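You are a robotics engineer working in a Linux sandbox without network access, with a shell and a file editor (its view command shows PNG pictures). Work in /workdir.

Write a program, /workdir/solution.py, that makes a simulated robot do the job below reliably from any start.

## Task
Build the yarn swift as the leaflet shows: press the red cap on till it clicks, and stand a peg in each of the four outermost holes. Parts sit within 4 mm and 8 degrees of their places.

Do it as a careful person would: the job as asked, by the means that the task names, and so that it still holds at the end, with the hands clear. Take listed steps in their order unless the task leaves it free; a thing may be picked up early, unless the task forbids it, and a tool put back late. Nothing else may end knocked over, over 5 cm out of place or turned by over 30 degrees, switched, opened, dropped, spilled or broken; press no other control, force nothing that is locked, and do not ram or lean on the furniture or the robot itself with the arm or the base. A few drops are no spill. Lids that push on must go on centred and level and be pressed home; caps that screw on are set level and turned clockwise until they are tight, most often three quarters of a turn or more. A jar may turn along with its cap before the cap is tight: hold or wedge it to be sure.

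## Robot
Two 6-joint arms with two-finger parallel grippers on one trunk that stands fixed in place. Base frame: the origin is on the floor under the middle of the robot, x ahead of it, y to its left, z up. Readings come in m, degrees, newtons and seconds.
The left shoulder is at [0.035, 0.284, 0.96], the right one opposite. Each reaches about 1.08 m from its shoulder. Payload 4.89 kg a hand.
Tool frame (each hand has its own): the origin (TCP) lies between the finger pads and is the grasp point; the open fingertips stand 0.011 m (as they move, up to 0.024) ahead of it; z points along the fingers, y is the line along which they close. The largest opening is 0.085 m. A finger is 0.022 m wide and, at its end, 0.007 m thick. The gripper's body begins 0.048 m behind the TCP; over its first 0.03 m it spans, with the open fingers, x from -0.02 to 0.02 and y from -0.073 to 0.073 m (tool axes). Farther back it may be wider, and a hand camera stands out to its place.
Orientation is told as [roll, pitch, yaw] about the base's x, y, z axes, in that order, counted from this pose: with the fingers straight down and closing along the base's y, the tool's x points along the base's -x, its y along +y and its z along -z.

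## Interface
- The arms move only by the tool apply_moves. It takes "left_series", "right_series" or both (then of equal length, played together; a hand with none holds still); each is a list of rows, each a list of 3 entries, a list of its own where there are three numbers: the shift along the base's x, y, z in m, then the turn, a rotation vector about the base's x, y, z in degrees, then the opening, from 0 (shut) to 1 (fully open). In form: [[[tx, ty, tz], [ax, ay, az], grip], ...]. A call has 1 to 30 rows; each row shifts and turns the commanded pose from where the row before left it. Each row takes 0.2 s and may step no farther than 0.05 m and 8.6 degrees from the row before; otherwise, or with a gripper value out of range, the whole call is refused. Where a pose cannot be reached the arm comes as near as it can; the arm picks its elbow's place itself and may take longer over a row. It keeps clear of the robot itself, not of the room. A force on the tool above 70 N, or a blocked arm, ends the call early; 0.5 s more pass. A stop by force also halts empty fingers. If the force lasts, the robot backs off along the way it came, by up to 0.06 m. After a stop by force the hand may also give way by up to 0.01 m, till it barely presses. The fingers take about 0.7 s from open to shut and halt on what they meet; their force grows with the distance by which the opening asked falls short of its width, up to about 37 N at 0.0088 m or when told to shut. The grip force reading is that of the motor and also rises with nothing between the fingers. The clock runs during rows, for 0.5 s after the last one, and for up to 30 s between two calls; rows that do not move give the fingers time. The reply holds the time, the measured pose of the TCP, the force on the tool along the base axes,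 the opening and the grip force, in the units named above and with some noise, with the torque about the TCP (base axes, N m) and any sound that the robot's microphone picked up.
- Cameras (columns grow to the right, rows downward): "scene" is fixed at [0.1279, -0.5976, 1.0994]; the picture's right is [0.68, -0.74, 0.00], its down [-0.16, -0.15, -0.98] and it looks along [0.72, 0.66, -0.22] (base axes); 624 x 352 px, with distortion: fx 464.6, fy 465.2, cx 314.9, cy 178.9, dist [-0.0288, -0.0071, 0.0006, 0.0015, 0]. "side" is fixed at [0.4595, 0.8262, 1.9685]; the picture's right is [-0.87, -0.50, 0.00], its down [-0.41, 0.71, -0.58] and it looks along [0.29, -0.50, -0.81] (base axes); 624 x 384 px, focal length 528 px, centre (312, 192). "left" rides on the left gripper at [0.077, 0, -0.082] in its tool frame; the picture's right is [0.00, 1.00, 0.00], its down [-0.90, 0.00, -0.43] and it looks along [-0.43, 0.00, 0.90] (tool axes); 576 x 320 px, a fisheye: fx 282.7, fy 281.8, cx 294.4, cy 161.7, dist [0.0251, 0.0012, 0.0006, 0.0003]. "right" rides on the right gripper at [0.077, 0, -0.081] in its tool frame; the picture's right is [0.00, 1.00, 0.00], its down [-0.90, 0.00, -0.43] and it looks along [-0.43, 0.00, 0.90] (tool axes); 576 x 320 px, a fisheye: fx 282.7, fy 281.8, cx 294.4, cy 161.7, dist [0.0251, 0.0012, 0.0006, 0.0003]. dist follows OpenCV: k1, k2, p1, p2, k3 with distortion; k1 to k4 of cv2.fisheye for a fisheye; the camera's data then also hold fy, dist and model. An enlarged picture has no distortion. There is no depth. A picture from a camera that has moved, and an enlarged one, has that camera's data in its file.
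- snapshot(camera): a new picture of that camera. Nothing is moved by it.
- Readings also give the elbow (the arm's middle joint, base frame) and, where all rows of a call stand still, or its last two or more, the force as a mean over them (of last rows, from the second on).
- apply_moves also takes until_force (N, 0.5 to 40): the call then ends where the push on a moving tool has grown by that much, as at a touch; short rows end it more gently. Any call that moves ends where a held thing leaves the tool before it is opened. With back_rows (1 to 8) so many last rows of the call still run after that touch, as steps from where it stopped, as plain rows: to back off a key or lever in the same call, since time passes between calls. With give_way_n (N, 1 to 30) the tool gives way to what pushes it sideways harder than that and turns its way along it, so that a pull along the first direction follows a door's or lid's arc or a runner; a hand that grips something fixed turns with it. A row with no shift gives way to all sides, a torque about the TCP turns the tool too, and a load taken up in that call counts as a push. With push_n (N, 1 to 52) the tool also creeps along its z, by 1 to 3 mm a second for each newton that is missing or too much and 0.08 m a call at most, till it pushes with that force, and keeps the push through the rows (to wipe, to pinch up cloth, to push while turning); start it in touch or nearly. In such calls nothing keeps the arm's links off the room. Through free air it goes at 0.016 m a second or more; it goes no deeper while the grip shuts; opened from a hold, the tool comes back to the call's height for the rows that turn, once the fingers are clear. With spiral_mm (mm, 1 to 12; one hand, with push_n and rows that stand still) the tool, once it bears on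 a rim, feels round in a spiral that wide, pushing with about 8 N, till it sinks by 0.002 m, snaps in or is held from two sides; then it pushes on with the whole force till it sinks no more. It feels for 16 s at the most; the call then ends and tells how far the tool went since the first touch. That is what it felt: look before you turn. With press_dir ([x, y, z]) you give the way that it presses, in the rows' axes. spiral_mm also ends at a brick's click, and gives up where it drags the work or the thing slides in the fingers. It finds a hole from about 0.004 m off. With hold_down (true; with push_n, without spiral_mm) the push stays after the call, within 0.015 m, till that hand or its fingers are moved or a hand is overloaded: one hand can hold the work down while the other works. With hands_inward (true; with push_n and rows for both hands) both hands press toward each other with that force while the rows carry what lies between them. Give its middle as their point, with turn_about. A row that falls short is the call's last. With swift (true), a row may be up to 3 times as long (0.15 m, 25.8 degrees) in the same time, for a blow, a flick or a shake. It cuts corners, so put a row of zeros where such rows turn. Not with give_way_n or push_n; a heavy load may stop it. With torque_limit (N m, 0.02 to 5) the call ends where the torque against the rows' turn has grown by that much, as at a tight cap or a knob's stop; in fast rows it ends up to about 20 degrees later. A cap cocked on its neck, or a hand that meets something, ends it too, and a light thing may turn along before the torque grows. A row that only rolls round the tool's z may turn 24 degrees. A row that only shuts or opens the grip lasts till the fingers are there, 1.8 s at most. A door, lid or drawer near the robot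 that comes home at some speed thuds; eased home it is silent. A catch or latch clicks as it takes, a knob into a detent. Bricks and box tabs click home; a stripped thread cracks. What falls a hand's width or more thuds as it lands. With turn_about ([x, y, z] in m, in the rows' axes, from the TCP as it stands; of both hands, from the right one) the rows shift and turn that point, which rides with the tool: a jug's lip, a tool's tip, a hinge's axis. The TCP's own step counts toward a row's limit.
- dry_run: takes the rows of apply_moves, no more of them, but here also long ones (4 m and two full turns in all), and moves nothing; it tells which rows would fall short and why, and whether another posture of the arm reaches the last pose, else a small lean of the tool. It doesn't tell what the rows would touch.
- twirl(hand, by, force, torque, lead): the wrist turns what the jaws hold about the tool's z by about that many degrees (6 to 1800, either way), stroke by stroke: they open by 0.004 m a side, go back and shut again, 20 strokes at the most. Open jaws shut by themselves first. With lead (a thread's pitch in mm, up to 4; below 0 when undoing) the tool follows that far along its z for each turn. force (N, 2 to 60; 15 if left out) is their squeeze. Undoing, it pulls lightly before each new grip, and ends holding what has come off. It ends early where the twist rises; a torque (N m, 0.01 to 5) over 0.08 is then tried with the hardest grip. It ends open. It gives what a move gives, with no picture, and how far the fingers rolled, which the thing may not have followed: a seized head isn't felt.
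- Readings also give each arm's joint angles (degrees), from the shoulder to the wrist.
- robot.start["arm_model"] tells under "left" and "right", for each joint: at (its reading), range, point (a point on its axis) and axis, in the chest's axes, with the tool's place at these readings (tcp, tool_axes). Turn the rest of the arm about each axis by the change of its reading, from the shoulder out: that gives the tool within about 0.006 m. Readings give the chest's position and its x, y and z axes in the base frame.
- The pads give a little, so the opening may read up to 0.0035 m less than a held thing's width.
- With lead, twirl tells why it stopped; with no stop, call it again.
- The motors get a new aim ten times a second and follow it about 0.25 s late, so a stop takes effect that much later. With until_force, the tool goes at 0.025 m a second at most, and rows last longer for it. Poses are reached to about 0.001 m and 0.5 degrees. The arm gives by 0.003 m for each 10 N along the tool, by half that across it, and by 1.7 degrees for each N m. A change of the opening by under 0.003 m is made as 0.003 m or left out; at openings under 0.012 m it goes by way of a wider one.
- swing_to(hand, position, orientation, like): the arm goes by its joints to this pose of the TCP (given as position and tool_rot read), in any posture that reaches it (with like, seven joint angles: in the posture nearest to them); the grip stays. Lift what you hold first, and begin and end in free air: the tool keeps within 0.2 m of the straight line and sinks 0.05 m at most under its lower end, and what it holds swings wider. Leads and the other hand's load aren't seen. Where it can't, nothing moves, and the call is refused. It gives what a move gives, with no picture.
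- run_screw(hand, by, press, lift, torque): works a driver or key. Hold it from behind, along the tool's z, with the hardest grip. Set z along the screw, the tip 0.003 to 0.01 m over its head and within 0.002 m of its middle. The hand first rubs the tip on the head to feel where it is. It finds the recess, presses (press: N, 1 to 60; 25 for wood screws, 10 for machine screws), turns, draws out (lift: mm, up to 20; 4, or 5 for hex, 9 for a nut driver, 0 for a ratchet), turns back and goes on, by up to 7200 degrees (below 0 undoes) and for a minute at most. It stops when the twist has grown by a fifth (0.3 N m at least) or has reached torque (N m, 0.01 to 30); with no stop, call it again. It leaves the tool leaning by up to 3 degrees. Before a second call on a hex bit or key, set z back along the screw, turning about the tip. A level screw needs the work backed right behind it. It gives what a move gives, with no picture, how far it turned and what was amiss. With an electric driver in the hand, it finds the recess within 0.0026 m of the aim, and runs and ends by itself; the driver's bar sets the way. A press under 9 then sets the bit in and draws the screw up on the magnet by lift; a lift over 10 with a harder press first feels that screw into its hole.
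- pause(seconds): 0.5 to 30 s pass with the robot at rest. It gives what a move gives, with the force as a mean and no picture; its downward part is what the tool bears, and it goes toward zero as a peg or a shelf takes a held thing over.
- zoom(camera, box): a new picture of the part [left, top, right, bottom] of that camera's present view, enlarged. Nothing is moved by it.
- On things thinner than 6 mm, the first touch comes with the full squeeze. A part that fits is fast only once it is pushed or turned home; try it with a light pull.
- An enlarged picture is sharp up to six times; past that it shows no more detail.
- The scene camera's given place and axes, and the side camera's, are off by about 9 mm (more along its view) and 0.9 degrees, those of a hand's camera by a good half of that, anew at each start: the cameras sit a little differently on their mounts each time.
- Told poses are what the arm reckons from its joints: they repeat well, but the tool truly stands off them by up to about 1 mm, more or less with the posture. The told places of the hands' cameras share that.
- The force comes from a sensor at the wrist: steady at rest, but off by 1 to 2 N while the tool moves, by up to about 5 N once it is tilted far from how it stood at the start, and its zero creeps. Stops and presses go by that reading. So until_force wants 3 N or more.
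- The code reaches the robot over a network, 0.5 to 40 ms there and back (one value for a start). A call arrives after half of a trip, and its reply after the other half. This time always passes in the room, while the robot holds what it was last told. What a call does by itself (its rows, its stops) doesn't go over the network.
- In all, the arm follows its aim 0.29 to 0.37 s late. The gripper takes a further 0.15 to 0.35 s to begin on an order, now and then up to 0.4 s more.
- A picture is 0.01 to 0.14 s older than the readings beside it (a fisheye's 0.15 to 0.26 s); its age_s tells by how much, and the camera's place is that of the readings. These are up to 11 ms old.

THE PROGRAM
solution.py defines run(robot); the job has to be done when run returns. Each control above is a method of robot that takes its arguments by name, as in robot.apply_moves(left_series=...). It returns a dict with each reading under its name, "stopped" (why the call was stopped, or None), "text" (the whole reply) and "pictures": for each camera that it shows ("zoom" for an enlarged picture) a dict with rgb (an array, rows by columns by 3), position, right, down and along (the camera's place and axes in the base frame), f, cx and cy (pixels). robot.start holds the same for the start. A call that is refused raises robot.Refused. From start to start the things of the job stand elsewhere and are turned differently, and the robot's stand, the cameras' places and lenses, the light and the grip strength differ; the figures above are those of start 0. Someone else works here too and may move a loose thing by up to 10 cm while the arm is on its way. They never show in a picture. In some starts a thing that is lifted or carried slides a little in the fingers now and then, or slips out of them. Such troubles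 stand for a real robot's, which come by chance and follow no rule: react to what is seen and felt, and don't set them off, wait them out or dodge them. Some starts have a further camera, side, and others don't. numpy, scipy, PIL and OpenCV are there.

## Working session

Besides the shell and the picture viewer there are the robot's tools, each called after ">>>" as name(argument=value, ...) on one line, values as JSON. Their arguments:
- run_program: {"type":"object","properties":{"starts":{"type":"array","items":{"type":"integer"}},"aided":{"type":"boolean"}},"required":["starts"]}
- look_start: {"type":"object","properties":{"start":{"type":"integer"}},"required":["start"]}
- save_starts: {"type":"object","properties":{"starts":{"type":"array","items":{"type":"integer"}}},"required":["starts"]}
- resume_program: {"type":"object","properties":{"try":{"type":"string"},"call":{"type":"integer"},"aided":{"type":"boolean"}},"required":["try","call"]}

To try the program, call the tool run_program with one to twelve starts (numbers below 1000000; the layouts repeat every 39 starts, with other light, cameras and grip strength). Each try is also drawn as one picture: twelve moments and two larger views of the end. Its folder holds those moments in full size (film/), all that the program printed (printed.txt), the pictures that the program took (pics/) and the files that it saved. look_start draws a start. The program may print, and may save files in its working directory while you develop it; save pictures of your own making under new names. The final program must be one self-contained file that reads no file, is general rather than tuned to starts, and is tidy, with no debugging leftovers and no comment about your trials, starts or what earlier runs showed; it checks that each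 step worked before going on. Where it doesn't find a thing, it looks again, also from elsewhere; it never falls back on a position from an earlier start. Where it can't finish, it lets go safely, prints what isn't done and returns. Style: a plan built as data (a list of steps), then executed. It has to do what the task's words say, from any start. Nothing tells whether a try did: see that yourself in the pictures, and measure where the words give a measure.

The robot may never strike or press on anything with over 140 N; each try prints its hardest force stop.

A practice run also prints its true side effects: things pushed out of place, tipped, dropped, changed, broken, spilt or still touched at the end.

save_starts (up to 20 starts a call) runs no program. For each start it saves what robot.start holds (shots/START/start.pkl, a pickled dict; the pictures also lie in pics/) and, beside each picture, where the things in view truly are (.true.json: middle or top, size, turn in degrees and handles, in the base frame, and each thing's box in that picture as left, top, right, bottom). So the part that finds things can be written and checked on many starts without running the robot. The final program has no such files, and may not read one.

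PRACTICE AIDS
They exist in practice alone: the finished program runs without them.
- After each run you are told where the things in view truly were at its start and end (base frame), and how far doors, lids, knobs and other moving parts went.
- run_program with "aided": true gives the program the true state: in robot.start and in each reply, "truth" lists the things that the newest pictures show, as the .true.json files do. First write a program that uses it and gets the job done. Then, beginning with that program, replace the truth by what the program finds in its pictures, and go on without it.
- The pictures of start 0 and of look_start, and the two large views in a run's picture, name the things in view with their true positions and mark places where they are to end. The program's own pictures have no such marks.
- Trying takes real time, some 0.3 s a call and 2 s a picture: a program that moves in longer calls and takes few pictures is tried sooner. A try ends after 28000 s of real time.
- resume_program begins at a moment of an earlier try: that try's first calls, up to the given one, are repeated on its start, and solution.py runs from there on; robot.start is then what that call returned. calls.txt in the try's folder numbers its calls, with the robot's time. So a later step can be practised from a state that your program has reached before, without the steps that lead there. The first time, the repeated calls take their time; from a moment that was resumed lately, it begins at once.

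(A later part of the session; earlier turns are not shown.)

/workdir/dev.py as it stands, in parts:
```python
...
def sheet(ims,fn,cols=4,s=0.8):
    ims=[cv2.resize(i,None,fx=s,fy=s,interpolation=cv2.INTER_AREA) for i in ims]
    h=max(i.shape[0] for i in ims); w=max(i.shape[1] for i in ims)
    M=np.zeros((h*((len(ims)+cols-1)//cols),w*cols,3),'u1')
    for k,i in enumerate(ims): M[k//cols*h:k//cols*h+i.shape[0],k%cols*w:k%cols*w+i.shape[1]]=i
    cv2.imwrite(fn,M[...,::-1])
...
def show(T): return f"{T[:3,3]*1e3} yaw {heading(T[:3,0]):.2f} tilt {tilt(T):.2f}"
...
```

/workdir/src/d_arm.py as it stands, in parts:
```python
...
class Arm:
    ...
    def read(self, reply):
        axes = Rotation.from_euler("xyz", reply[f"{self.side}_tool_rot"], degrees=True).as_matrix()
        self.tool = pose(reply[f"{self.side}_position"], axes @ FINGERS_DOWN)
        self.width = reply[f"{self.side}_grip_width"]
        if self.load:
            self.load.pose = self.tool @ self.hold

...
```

View /workdir/runs/012_start9/film.png

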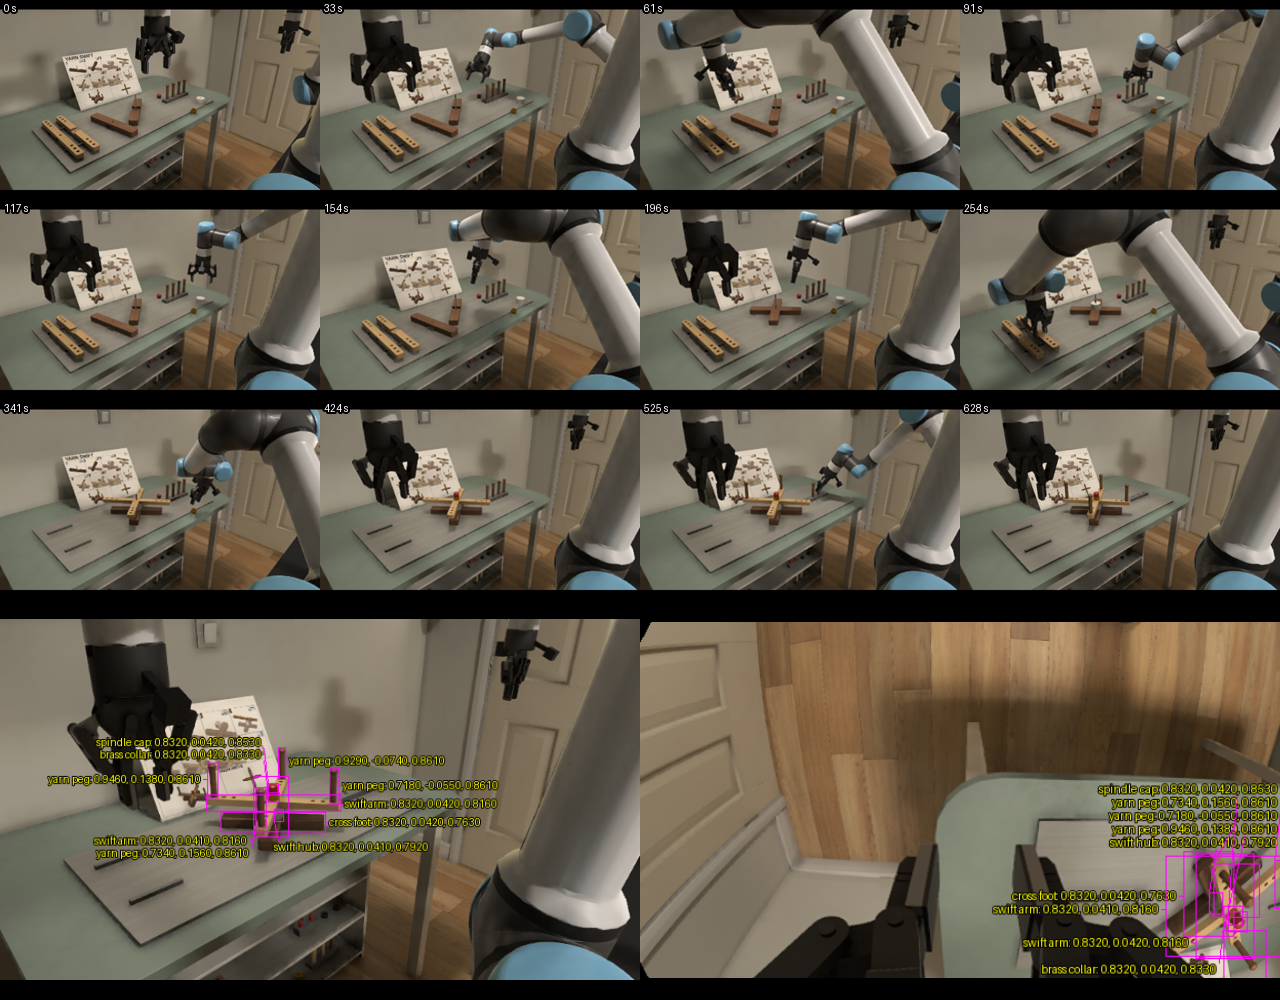

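```bash
cd /workdir && cat > tmp/t2.py <<'E'
exec(open('dev.py').read())
ims=[]
for d,f in (('012_start16','left'),('012_start9','right'),('012_start12','left')):
    fn=[x for x in sorted(glob.glob(f'runs/{d}/pics/0*_{f}.png'))][1]
    im=np.array(Image.open(fn).convert('RGB'))
    g=(255*(im/255.)**0.6).astype('u1')
    ims+=[cv2.resize(g[225:320,110:250],None,fx=4.5,fy=4.5,interpolation=cv2.INTER_CUBIC),cv2.resize(g[225:320,340:480],None,fx=4.5,fy=4.5,interpolation=cv2.INTER_CUBIC)]
sheet(ims,'tmp/show.png',cols=2,s=1)
E
python3 tmp/t2.py
```

```text
(no output)
```

View /workdir/tmp/show.png

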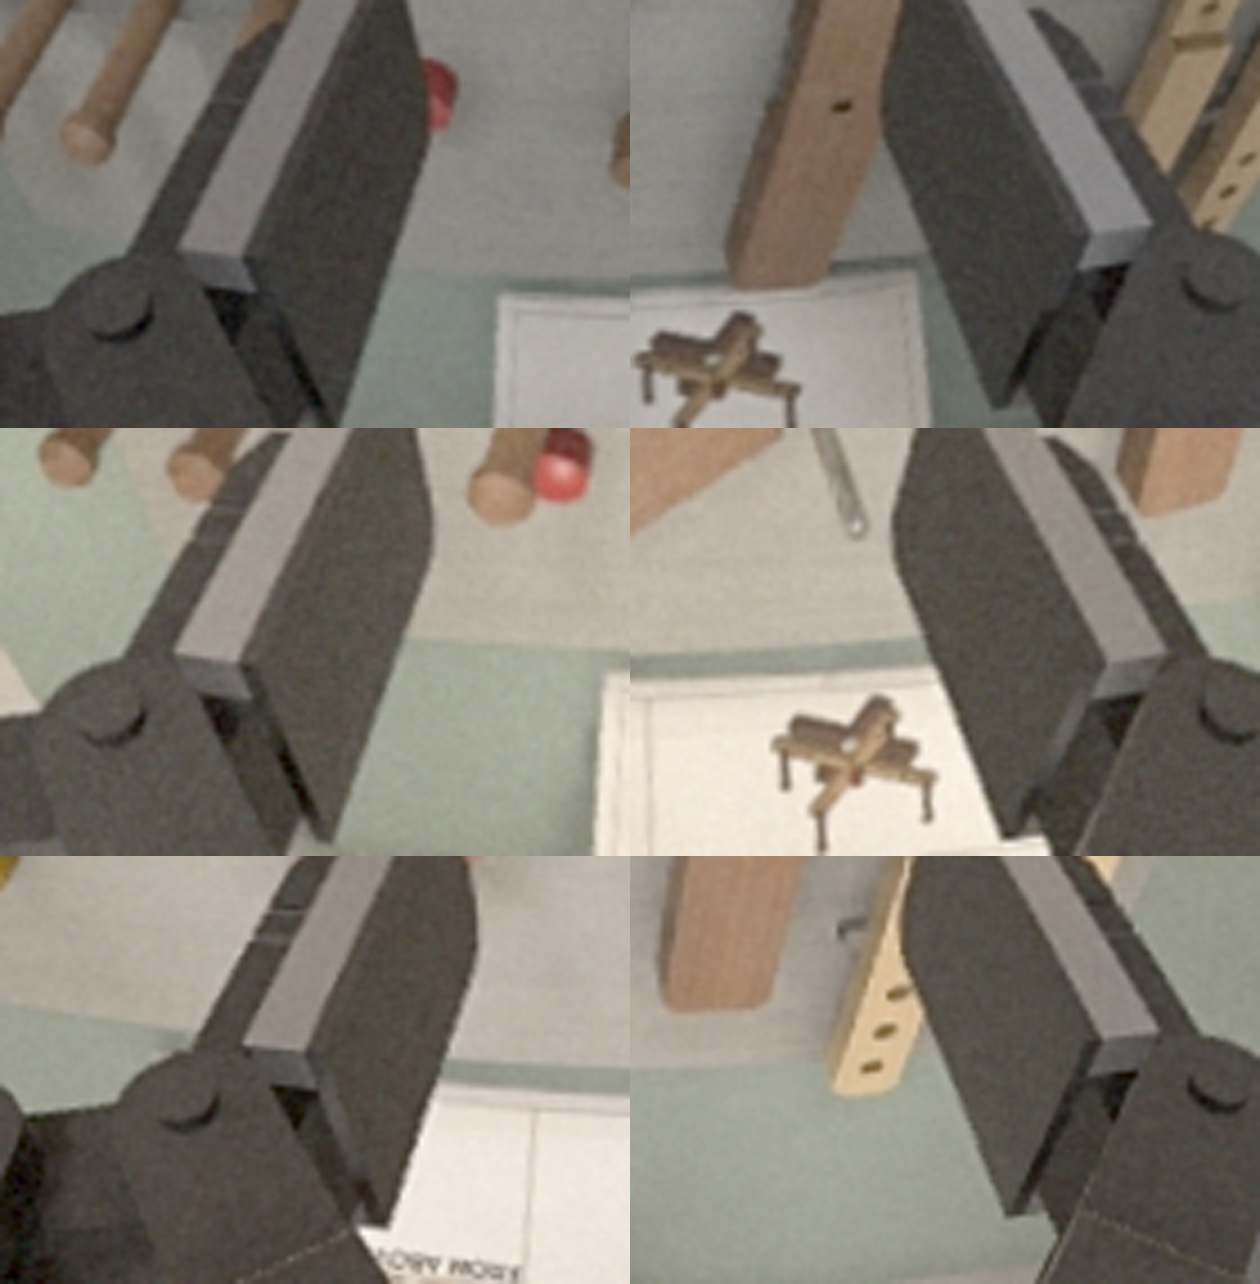

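```bash
cd /workdir && ls && wc -l src/*.py && cat src/a_geometry.py src/b_vision.py
```

```text
build.py
ctx.sh
dev.py
ed.py
exp_cap.py
explib.py
kin.py
ls_starts.py
mont.py
pics
runs
shots
show.py
solution.py
src
src_v11
start0
t_cal.py
t_cal2.py
t_col.py
t_det.py
t_dims.py
t_dims2.py
t_ik.py
t_leads.py
t_ortho.py
t_plan.py
t_refit.py
t_stat.py
t_sup.py
tmp
truth.py
  261 src/a_geometry.py
  255 src/b_vision.py
   92 src/c_survey.py
  174 src/d_arm.py
  104 src/e_kit.py
  689 src/f_builder.py
   73 src/z_debug.py
 1648 total
"""Builds the yarn swift: stacks the parts on the spindle, clicks the cap on, stands the pegs.

Every part is found by its colour, measured by fitting its edges in enlarged hand-camera
pictures, measured again in the fingers, and checked once it is in its place.
Lengths are in metres, angles in degrees, poses are 4 x 4 matrices in the base frame.
"""
import re
from collections import Counter
from contextlib import suppress
from copy import copy
from dataclasses import dataclass, field
from functools import lru_cache
from itertools import product
from typing import Callable

import cv2
import numpy as np
from scipy import ndimage
from scipy.spatial.transform import Rotation

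MM = 0.001
UP = np.array([0.0, 0.0, 1.0])
FINGERS_DOWN = np.diag([-1.0, 1.0, -1.0])


# ---------------------------------------------------------------- poses

def pose(position=(0, 0, 0), axes=np.eye(3)):
    result = np.eye(4)
    result[:3, :3], result[:3, 3] = axes, position
    return result


def turn(vector):
    return Rotation.from_rotvec(vector, degrees=True).as_matrix()


def turn_between(start, end):
    return Rotation.from_matrix(end[:3, :3] @ start[:3, :3].T).as_rotvec(degrees=True)


def inverse(frame):
    return pose(-frame[:3, :3].T @ frame[:3, 3], frame[:3, :3].T)


def carry(frame, points):
    return np.asarray(points) @ frame[:3, :3].T + frame[:3, 3]


def raised(frames, height):
    return pose(UP * height) @ frames


def nudged(frame, change, axes=np.eye(3)):
    """The frame shifted (mm) and turned about its origin (degrees) along the given axes."""
    return pose(frame[:3, 3] + axes @ change[:3] * MM, turn(axes @ change[3:]) @ frame[:3, :3])


def change_between(start, end, axes):
    return np.r_[(end - start)[:3, 3] @ axes / MM, turn_between(start, end) @ axes]


def between(start, end, share):
    return pose(start[:3, 3] + share * (end - start)[:3, 3], turn(share * turn_between(start, end)) @ start[:3, :3])


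def level(position, yaw=0.0):
    return pose(position, turn(UP * yaw))


def tool_axes(yaw, lean):
    """Fingers leaning towards the yaw; a positive lean lowers the hand camera."""
    return turn(UP * yaw) @ turn([0, -lean, 0]) @ FINGERS_DOWN


def unit(vectors):
    vectors = np.asarray(vectors, float)
    return vectors / np.maximum(np.linalg.norm(vectors, axis=-1, keepdims=True), 1e-12)


def dot(first, second):
    return np.sum(first * second, -1)


def heading(vector):
    return np.degrees(np.arctan2(vector[1], vector[0]))


def tilt(frame):
    return np.degrees(np.arccos(np.clip(frame[2, 2], -1, 1)))


def wrapped(angle, period=360.0):
    return (angle + period / 2) % period - period / 2


def apart(first, second):
    return np.linalg.norm(first[:3, 3] - second[:3, 3])


def line(start, end, spacing):
    """Evenly spread points between two points, the ends left out."""
    start, end = np.asarray(start, float), np.asarray(end, float)
    count = max(1, int(np.linalg.norm(end - start) / spacing))
    return start + ((np.arange(count) + 0.5) / count)[:, None] * (end - start)


# ---------------------------------------------------------------- shapes

def edge_rows(points, tangents, first, second):
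    """Edge samples: point, tangent and the normals of the two faces that meet there."""
    return np.stack(np.broadcast_arrays(points, unit(tangents), unit(first), unit(second)), 1)


def spokes(count):
    angles = np.arange(count) * 2 * np.pi / count
    return np.stack([np.cos(angles), np.sin(angles), np.zeros(count)], 1)


def hole_rim(centre, radius, normal):
    out = spokes(28)
    return edge_rows(centre + radius * out, np.cross(UP, out), normal, normal)


def prism_edges(corners, bottom, top, spacing):
    corners = np.array([[x, y, 0.0] for x, y in corners])
    sides = np.roll(corners, -1, 0) - corners
    normals = np.cross(sides, UP)
    rows = []
    for corner, side, normal, before in zip(corners, sides, normals, np.roll(normals, 1, 0)):
        along = line(corner, corner + side, spacing)
        rows += [edge_rows(along + top * UP, side, UP, normal),
                 edge_rows(along + bottom * UP, side, -UP, normal),
                 edge_rows(line(corner + bottom * UP, corner + top * UP, spacing), UP, before, normal)]
    return np.concatenate(rows)


def outside_distance(across, along):
    return np.hypot(np.maximum(across, 0), np.maximum(along, 0)) + np.minimum(np.maximum(across, along), 0)


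class Block:
    """A plain box round its origin."""

    def __init__(self, length, width, height):
        self.length, self.width, self.height = length, width, height
        corners = np.array([(1, -1), (1, 1), (-1, 1), (-1, -1)]) * [length / 2, width / 2]
        self.edges = prism_edges(corners, -height / 2, height / 2, 8 * MM)

    def distance(self, points):
        over = np.abs(points) - np.array([self.length, self.width, self.height]) / 2
        return outside_distance(outside_distance(over[..., 0], over[..., 1]), over[..., 2])


class Round:
    """A turned part round its middle; the profile lists (radius, height) in mm from the bottom up."""

    def __init__(self, profile, bores=(0, 0)):
        profile = np.array(profile, float) * MM
        self.height = profile[-1, 1]
        self.radii, self.levels = profile[:, 0], profile[:, 1] - self.height / 2
        self.length = self.width = 2 * self.radii.max()
        out = spokes(60)
        round_about = np.cross(UP, out)
        steps = np.diff(profile, axis=0)
        normals = [-UP] + [rise * out - flare * UP for flare, rise in steps] + [UP]
        rings = [radius * out + height * UP for radius, height in zip(self.radii, self.levels)]
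        rows = []
        for index, ring in enumerate(rings):
            below, above = unit(normals[index]), unit(normals[index + 1])
            if np.sum(np.cross(above, below) * round_about) > 0:
                rows.append(edge_rows(ring, round_about, below, above)[::1 if self.radii[index] > 7 * MM else 3])
        ahead, behind = turn(UP * 3), turn(UP * -3)
        for low, high, normal, step in zip(rings, rings[1:], normals[1:], steps):
            if step[1] > MM:
                for share in line([0], [1], 1.5 * MM / np.hypot(*step)):
                    rows.append(edge_rows(low + share * (high - low), high - low, normal @ ahead, normal @ behind))
        for bore, side in zip(bores, (-1, 1)):
            if bore:
                rows.append(hole_rim(side * UP * self.height / 2, bore * MM / 2, side * UP))
        self.edges = np.concatenate(rows)

    def distance(self, points):
        radius = np.interp(points[..., 2], self.levels, self.radii)
        return outside_distance(np.hypot(points[..., 0], points[..., 1]) - radius,
                                np.abs(points[..., 2]) - self.height / 2)


class Bar:
    """A bar along x with cut corners and a half-lap notch on its top (side 1) or bottom (side -1)."""

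    def __init__(self, size, corner, notch, side, holes=(), bore=0, spindle=None):
        self.length, self.width, self.height = np.array(size) * MM
        self.corner, self.notch, self.side, self.spindle = corner * MM, notch * MM, side, spindle
        x, y, z, n, c = self.length / 2, self.width / 2, self.height / 2, self.notch / 2, self.corner
        end = np.array([(n, -y), (x - c, -y), (x, c - y), (x, y - c), (x - c, y), (n, y)])
        middle = [(n, -y), (n, y), (-n, y), (-n, -y)]
        rows = np.concatenate([prism_edges(end, -z, z, 2.5 * MM), prism_edges(-end, -z, z, 2.5 * MM),
                               prism_edges(middle, *sorted((0, -side * z)), 2.5 * MM)])
        probe = 0.3 * MM * (rows[:, 2] - rows[:, 3])
        rows = [rows[(self.wood(rows[:, 0] + probe) > 0) & (self.wood(rows[:, 0] - probe) > 0)]]
        for face in (UP, -UP):
            for offset, diameter in holes:
                rows += [hole_rim(face * z + [way * offset * MM, 0, 0], diameter * MM / 2, face) for way in (1, -1)]
            if bore:
                rows.append(hole_rim(face * z * (face[2] != side), bore * MM / 2, face))
        if spindle:
            rows.append(spindle.edges + np.array([UP * spindle.height / 2, 0 * UP, 0 * UP, 0 * UP]))
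        self.edges = np.concatenate(rows)

    def waist(self):
        """The same bar with only the edges about its notch."""
        waist = copy(self)
        waist.edges = self.edges[np.abs(self.edges[:, 0, 0]) < self.notch / 2 + MM]
        return waist

    def wood(self, points):
        x, y = np.abs(points[..., 0]) - self.length / 2, np.abs(points[..., 1]) - self.width / 2
        plan = np.maximum(outside_distance(x, y), (x + y + self.corner) / np.sqrt(2))
        notch = np.maximum(np.abs(points[..., 0]) - self.notch / 2, -self.side * points[..., 2])
        return np.maximum(outside_distance(plan, np.abs(points[..., 2]) - self.height / 2), -notch)

    def distance(self, points):
        if not self.spindle:
            return self.wood(points)
        return np.minimum(self.wood(points), self.spindle.distance(points - UP * self.spindle.height / 2))


@dataclass(eq=False)
class Thing:
    shape: object
    pose: np.ndarray = None

    def distance(self, points):
        return self.shape.distance(carry(inverse(self.pose), points))

    def outline(self):
        return carry(self.pose, self.shape.edges[:, 0])


def fingertip_reach(width):
    """How far the fingertips stand ahead of the TCP at this opening."""
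    return np.sqrt(0.0571 ** 2 - (width / 2 - 0.0049) ** 2) - 0.0320


@lru_cache
def gripper_balls(width):
    """The gripper as rows of (x, y, z, radius) in its tool frame."""
    gap, tip = width / 2 / MM, fingertip_reach(width) / MM
    finger = [(x, gap + 3.5, tip - z, 3.5) for x in (-7.5, -2.5, 2.5, 7.5) for z in np.arange(3.5, 35, 6)]
    finger += [(x, gap + y, tip, 0) for x in (-11, 11) for y in (0, 7)]
    finger += [(x, gap + 9, tip - z, 4.5) for x in (-5, 5) for z in (10, 18, 26, 34)]
    finger += [(x, y, z, 7.5) for x in (-6, 6)
               for y, z in np.linspace((gap + 22, tip - 48), (56.5 + gap / 8, -62 - gap * 0.58), 6)]
    finger += [(x, y, z, 6) for x in (-13, 0, 13) for y, z in np.linspace((gap + 7, tip - 42), (13, -77), 6)]
    finger += [(0, 8, -59, 11), (0, 16, -72, 16), (0, 25, -85, 18)]
    balls = finger + [(x, -y, z, r) for x, y, z, r in finger]
    balls += [(x, y, -108, 8) for x, y, _ in 30 * spokes(14)]
    balls += [(0, 0, z, 42) for z in (-142, -175, -208, -242)]
    balls += [(80, 0, -99, 21), (55, 0, -113, 9), (-42, 0, -95, 19), (-42, 0, -110, 19)]
    return np.array(balls) * MM


# ---------------------------------------------------------------- pictures and edge fitting

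VIEW_SPREAD = (0.8, 0.8, 0.8, 0.25, 0.25, 0.25)     # by how much views from different postures may disagree


def sample(image, pixels):
    """Bilinear samples of an image at pixels of shape (rows, columns, 2)."""
    pixels = pixels.astype(np.float32)
    return cv2.remap(image, pixels[..., 0], pixels[..., 1], cv2.INTER_LINEAR)


def told_frame(picture):
    axes = np.stack([picture["right"], picture["down"], picture["along"]], 1)
    return pose(picture["position"], Rotation.from_matrix(axes).as_matrix())


def to_pixels(lens, points):
    """Pixels of points that are given in the camera's axes."""
    x, y, z = np.moveaxis(points, -1, 0)
    if lens.get("model") == "fisheye":
        radius = np.maximum(np.hypot(x, y), 1e-9)
        angle = np.arctan2(radius, z)
        scale = angle * np.polyval([*lens["dist"][::-1], 1], np.minimum(angle, 1.6) ** 2) / radius
    else:
        scale = 1 / np.maximum(z, 1e-3)
    return np.stack([lens["f"] * x * scale + lens["cx"], lens.get("fy", lens["f"]) * y * scale + lens["cy"]], -1) - 0.5


class Sight:
    """What a hand camera can see; `mount` is where that camera truly sits against its told place."""

    def __init__(self, lens, told, mount, tool, width, load):
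        self.lens, self.told, self.mount, self.load = lens, told, mount, load
        self.size = np.array(lens["rgb"].shape[1::-1])
        balls = gripper_balls(width)
        balls = balls[balls[:, 2] > -0.08]
        self.fingers, self.finger_radii = carry(tool, balls[:, :3]), balls[:, 3] + 2 * MM

    @property
    def frame(self):
        return self.told @ self.mount

    @property
    def eye(self):
        return self.frame[:3, 3]

    def pixels(self, points):
        return to_pixels(self.lens, carry(inverse(self.frame), points))

    def pixels_per_mm(self, point):
        return self.lens["f"] * MM / np.linalg.norm(point - self.eye)

    def frames(self, pixels, margin=3):
        return np.all((pixels > margin) & (pixels < self.size - 1 - margin), -1)

    def shows(self, points, thing, others):
        """Which of a thing's points are in the picture and hidden neither by the fingers, their load, nor a thing."""
        ranges = np.linalg.norm(points - self.eye, axis=1)
        rays = (points - self.eye) / ranges[:, None]
        fingers = self.fingers - self.eye
        along = rays @ fingers.T
        grazed = (fingers ** 2).sum(1) - along ** 2 < self.finger_radii ** 2
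        shown = self.frames(self.pixels(points)) & ~np.any(grazed & (along < ranges[:, None] + 2 * MM), 1)
        steps = np.minimum(np.r_[1, 2, 3.5, 5:80:3, 80:330:7] * MM, ranges[shown, None])
        path = points[shown, None] - steps[..., None] * rays[shown, None]
        clear = np.ones(len(path), bool)
        load = [self.load] if self.load and self.load.shape is not thing.shape else []
        for body in (thing, *others, *load):
            if len(path) and body.distance(path[::5, ::4]).min() < 0.025:
                clear &= body.distance(path).min(1) > -0.3 * MM
        shown[shown] = clear
        return shown

    def facing(self, thing):
        """The thing's edge samples that face the camera, and which of them belong to an outline."""
        rows = thing.shape.edges
        sight = carry(inverse(thing.pose), self.eye) - rows[:, 0]
        first, second = (np.sum(rows[:, column] * unit(sight), 1) for column in (2, 3))
        fold = np.sum(rows[:, 2] * rows[:, 3], 1)
        outline = (first * second < 0) | ((fold > 0.9999) & (first > 0.15))
        wanted = outline | ((fold < 0.8) & (first > 0) & (second > 0))
        return rows[wanted], outline[wanted]

    def edges(self, thing, others):
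        """Of the edge samples that face the camera, those that nothing hides."""
        rows, outline = self.facing(thing)
        shown = self.shows(carry(thing.pose, rows[:, 0]), thing, others)
        return rows[shown], outline[shown]

    def trace(self, frame, rows):
        """Pixels of edge samples and the edges' normals there."""
        pixels = self.pixels(carry(frame, rows[:, 0]))
        along = unit(self.pixels(carry(frame, rows[:, 0] + 0.1 * MM * rows[:, 1])) - pixels)
        return pixels, along[:, ::-1] * [1, -1]


class View(Sight):
    """A picture of a hand camera, prepared for finding edges."""

    def __init__(self, picture, *hand):
        super().__init__(picture, told_frame(picture), *hand)
        self.rgb = cv2.GaussianBlur(picture["rgb"].astype(np.float32), (0, 0), 1.0)
        self.slopes = [cv2.Sobel(self.rgb, -1, *order, scale=1 / 8) for order in ((1, 0), (0, 1))]
        self.steepness = np.sqrt(sum((slope ** 2).sum(2) for slope in self.slopes))
        self.faint = max(1.0, 2.5 * np.median(self.steepness))

    def nearest_edges(self, pixels, normals, reach):
        """For each sample the offset to the likeliest edge along its normal, and how clear that edge is."""
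        offsets = np.arange(-reach - 1, reach + 1.1, 0.5)
        probes = pixels[:, None] + offsets[:, None] * normals[:, None]
        across, down = (sample(slope, probes) for slope in self.slopes)
        nx, ny = normals[:, None, :1], normals[:, None, 1:]
        rise = np.linalg.norm(across * nx + down * ny, axis=2)
        skew = np.linalg.norm(across * ny - down * nx, axis=2)
        left, middle, right = rise[:, :-4], rise[:, 2:-2], rise[:, 4:]
        peak = (middle >= rise[:, 1:-3]) & (middle > rise[:, 3:-1]) & (middle > self.faint)
        peak &= middle > 1.5 * skew[:, 2:-2]
        clarity = peak * middle / (middle + 2 * self.faint)
        best = np.argmax(clarity * np.exp(-(offsets[2:-2] / reach) ** 2), 1)
        left, middle, right, clarity = (a[np.arange(len(best)), best] for a in (left, middle, right, clarity))
        fraction = np.clip((right - left) / np.maximum(2 * (2 * middle - left - right), 1e-6), -0.5, 0.5)
        return offsets[2:-2][best] + fraction, clarity

    def edge_directions(self, blur):
        """A blurred map of the doubled angle of the picture's edges."""
        across, down = self.slopes
        doubled = np.dstack([(across ** 2 - down ** 2).sum(2), 2 * (across * down).sum(2)])
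        return cv2.GaussianBlur(doubled / (self.steepness ** 2 + (2 * self.faint) ** 2)[..., None], (0, 0), blur)


@dataclass
class Fit:
    pose: np.ndarray
    support: float
    matches: list = field(default_factory=list)


def sweep(views, thing, others, spread, axes):
    """The pose within the spread whose edges lie best on the pictures' edges, by a narrowing random search."""
    traced, rng = [], np.random.default_rng(0)
    for view in views:
        rows, outline = view.edges(thing, others)
        keep = rng.permutation(len(rows))[:160]
        if len(keep):
            nx, ny = view.trace(thing.pose, rows[keep])[1].T
            doubled = np.stack([nx * nx - ny * ny, 2 * nx * ny], 1) * (0.5 + 0.5 * outline[keep, None])
            traced.append((view, rows[keep, 0] @ thing.pose[:3, :3].T, doubled))
    if not traced:
        return thing.pose
    changes = rng.normal(size=(1500, 6)) * spread
    changes[0] = 0
    for share in (0.3, 0.18, 0.1, 0.05):
        turns = Rotation.from_rotvec(changes[:, 3:] @ axes.T, degrees=True).as_matrix()
        origins = thing.pose[:3, 3] + changes[:, :3] @ axes.T * MM
        scores = 0
        for view, points, doubled in traced:
            blur = np.clip(share * spread[:3].max() * view.pixels_per_mm(thing.pose[:3, 3]) * 0.6, 1.5, 12)
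            pixels = view.pixels(points @ turns.transpose(0, 2, 1) + origins[:, None])
            scores = scores + np.sum(sample(view.edge_directions(blur), pixels) * doubled, (1, 2))
        best = changes[np.argsort(-scores)[:30]]
        changes = np.r_[best, best[rng.integers(30, size=700)] + rng.normal(size=(700, 6)) * spread * share]
    return nudged(thing.pose, best[0], axes)


def match_edges(views, thing, others, reach):
    """Pairs the thing's edge samples with picture edges within reach (mm); also the share that lies on one."""
    matches, found, expected = [], 0.0, 0.0
    for view in views:
        rows, outline = view.edges(thing, others)
        if len(rows):
            pixels, normals = view.trace(thing.pose, rows)
            scale = view.pixels_per_mm(thing.pose[:3, 3])
            offsets, clarity = view.nearest_edges(pixels, normals, max(2, round(reach * scale)))
            on_edge = (clarity > 0) & (np.abs(offsets) < 0.8 + 0.15 * scale)
            found += np.sum(on_edge * (0.3 + 0.7 * outline))
            expected += np.sum(0.3 + 0.7 * outline)
            matches.append((view, rows[:, 0], pixels + offsets[:, None] * normals, normals, clarity))
    return matches, found / max(expected, 40)


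def misfit(matches, frame):
    return np.concatenate([np.sum((view.pixels(carry(frame, points)) - pixels) * normals, 1)
                           for view, points, pixels, normals, _ in matches])


def settle(errors_of, matches, start, spread, slack):
    """Robust least squares for a change that is expected within the spread; slack is in pixels."""
    change = np.array(start, float)
    clarity = np.concatenate([match[4] for match in matches])
    for _ in range(4):
        errors = errors_of(change)
        slopes = np.stack([(errors_of(change + 0.01 * step) - errors) / 0.01 for step in np.eye(len(change))], 1)
        weights = clarity / (1 + (errors / slack) ** 2) ** 2 / slack ** 2 * min(1, 60 * len(matches) / len(errors))
        change -= np.linalg.solve(slopes.T @ (slopes * weights[:, None]) + np.diag(spread ** -2.0),
                                  slopes.T @ (weights * errors) + change / spread ** 2)
    return change


def polish(views, thing, others, spread, axes, expected):
    """Moves the thing onto the pictures' edges, holding it to the expected pose as the spread says."""
    change = change_between(expected, thing.pose, axes)
    scale = max(view.pixels_per_mm(expected[:3, 3]) for view in views)
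    for reach in (1.6, 1.0, 0.6, 0.4):
        matches, _ = match_edges(views, thing, others, reach)
        if not matches:
            return Fit(expected, 0.0)
        change = settle(lambda c: misfit(matches, nudged(expected, c, axes)), matches, change, spread,
                        max(0.8, 0.4 * reach * scale))
        thing.pose = nudged(expected, change, axes)
    matches, support = match_edges(views, thing, others, 0.4)
    return Fit(thing.pose, support, matches)


def fit(views, shape, guess, spread, others=(), axes=np.eye(3)):
    """The best fitting pose of a shape near the guess; spread is in mm and degrees along the axes."""
    spread = np.array(spread, float)
    starts = (guess, sweep(views, Thing(shape, guess), others, spread, axes))
    best = max((polish(views, Thing(shape, start), others, spread, axes, guess) for start in starts),
               key=lambda candidate: candidate.support)
    if len(views) == 1 or best.support < 0.25:
        return best
    singles = [fit([view], shape, best.pose, VIEW_SPREAD, others) for view in views]
    singles = [single for single in singles if single.matches]
    matches = [single.matches[0] for single in singles]
    change = settle(lambda c: misfit(matches, nudged(guess, c, axes)), matches, change_between(guess, best.pose, axes),
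                    spread, 3 * views[0].pixels_per_mm(guess[:3, 3]))
    support = np.average([single.support for single in singles], weights=[len(match[1]) for match in matches])
    return Fit(nudged(guess, change, axes), support, matches)


def calibrate(views, thing, others):
    """Corrects the views' common camera mount, and the thing's pose, so that all the views agree."""
    mount, told_mount, expected = views[0].mount, views[0].mount.copy(), thing.pose
    fits = [fit([view], thing.shape, expected, (7, 7, 5, 0.7, 0.7, 3), others) for view in views]
    good = [(view, single) for view, single in zip(views, fits) if single.support > 0.45]
    if len(good) < 3:
        return 0.0
    views = [view for view, _ in good]
    matches = [match for _, single in good for match in single.matches]

    def errors_of(change):
        mount[:] = told_mount @ nudged(np.eye(4), change[6:])
        return misfit(matches, nudged(expected, change[:6]))

    spread = np.array([20, 20, 20, 0.15, 0.15, 10, 6, 6, 6, 0.6, 0.6, 0.6])
    change, support = np.zeros(12), 0.0
    for slack in (40, 10, 3, 1.5, 1.0):
        change = settle(errors_of, matches, change, spread, slack)
        errors_of(change)
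        thing.pose = nudged(expected, change[:6])
        if slack < 5:
            matches, support = match_edges(views, thing, others, 1.0)
    return support
```

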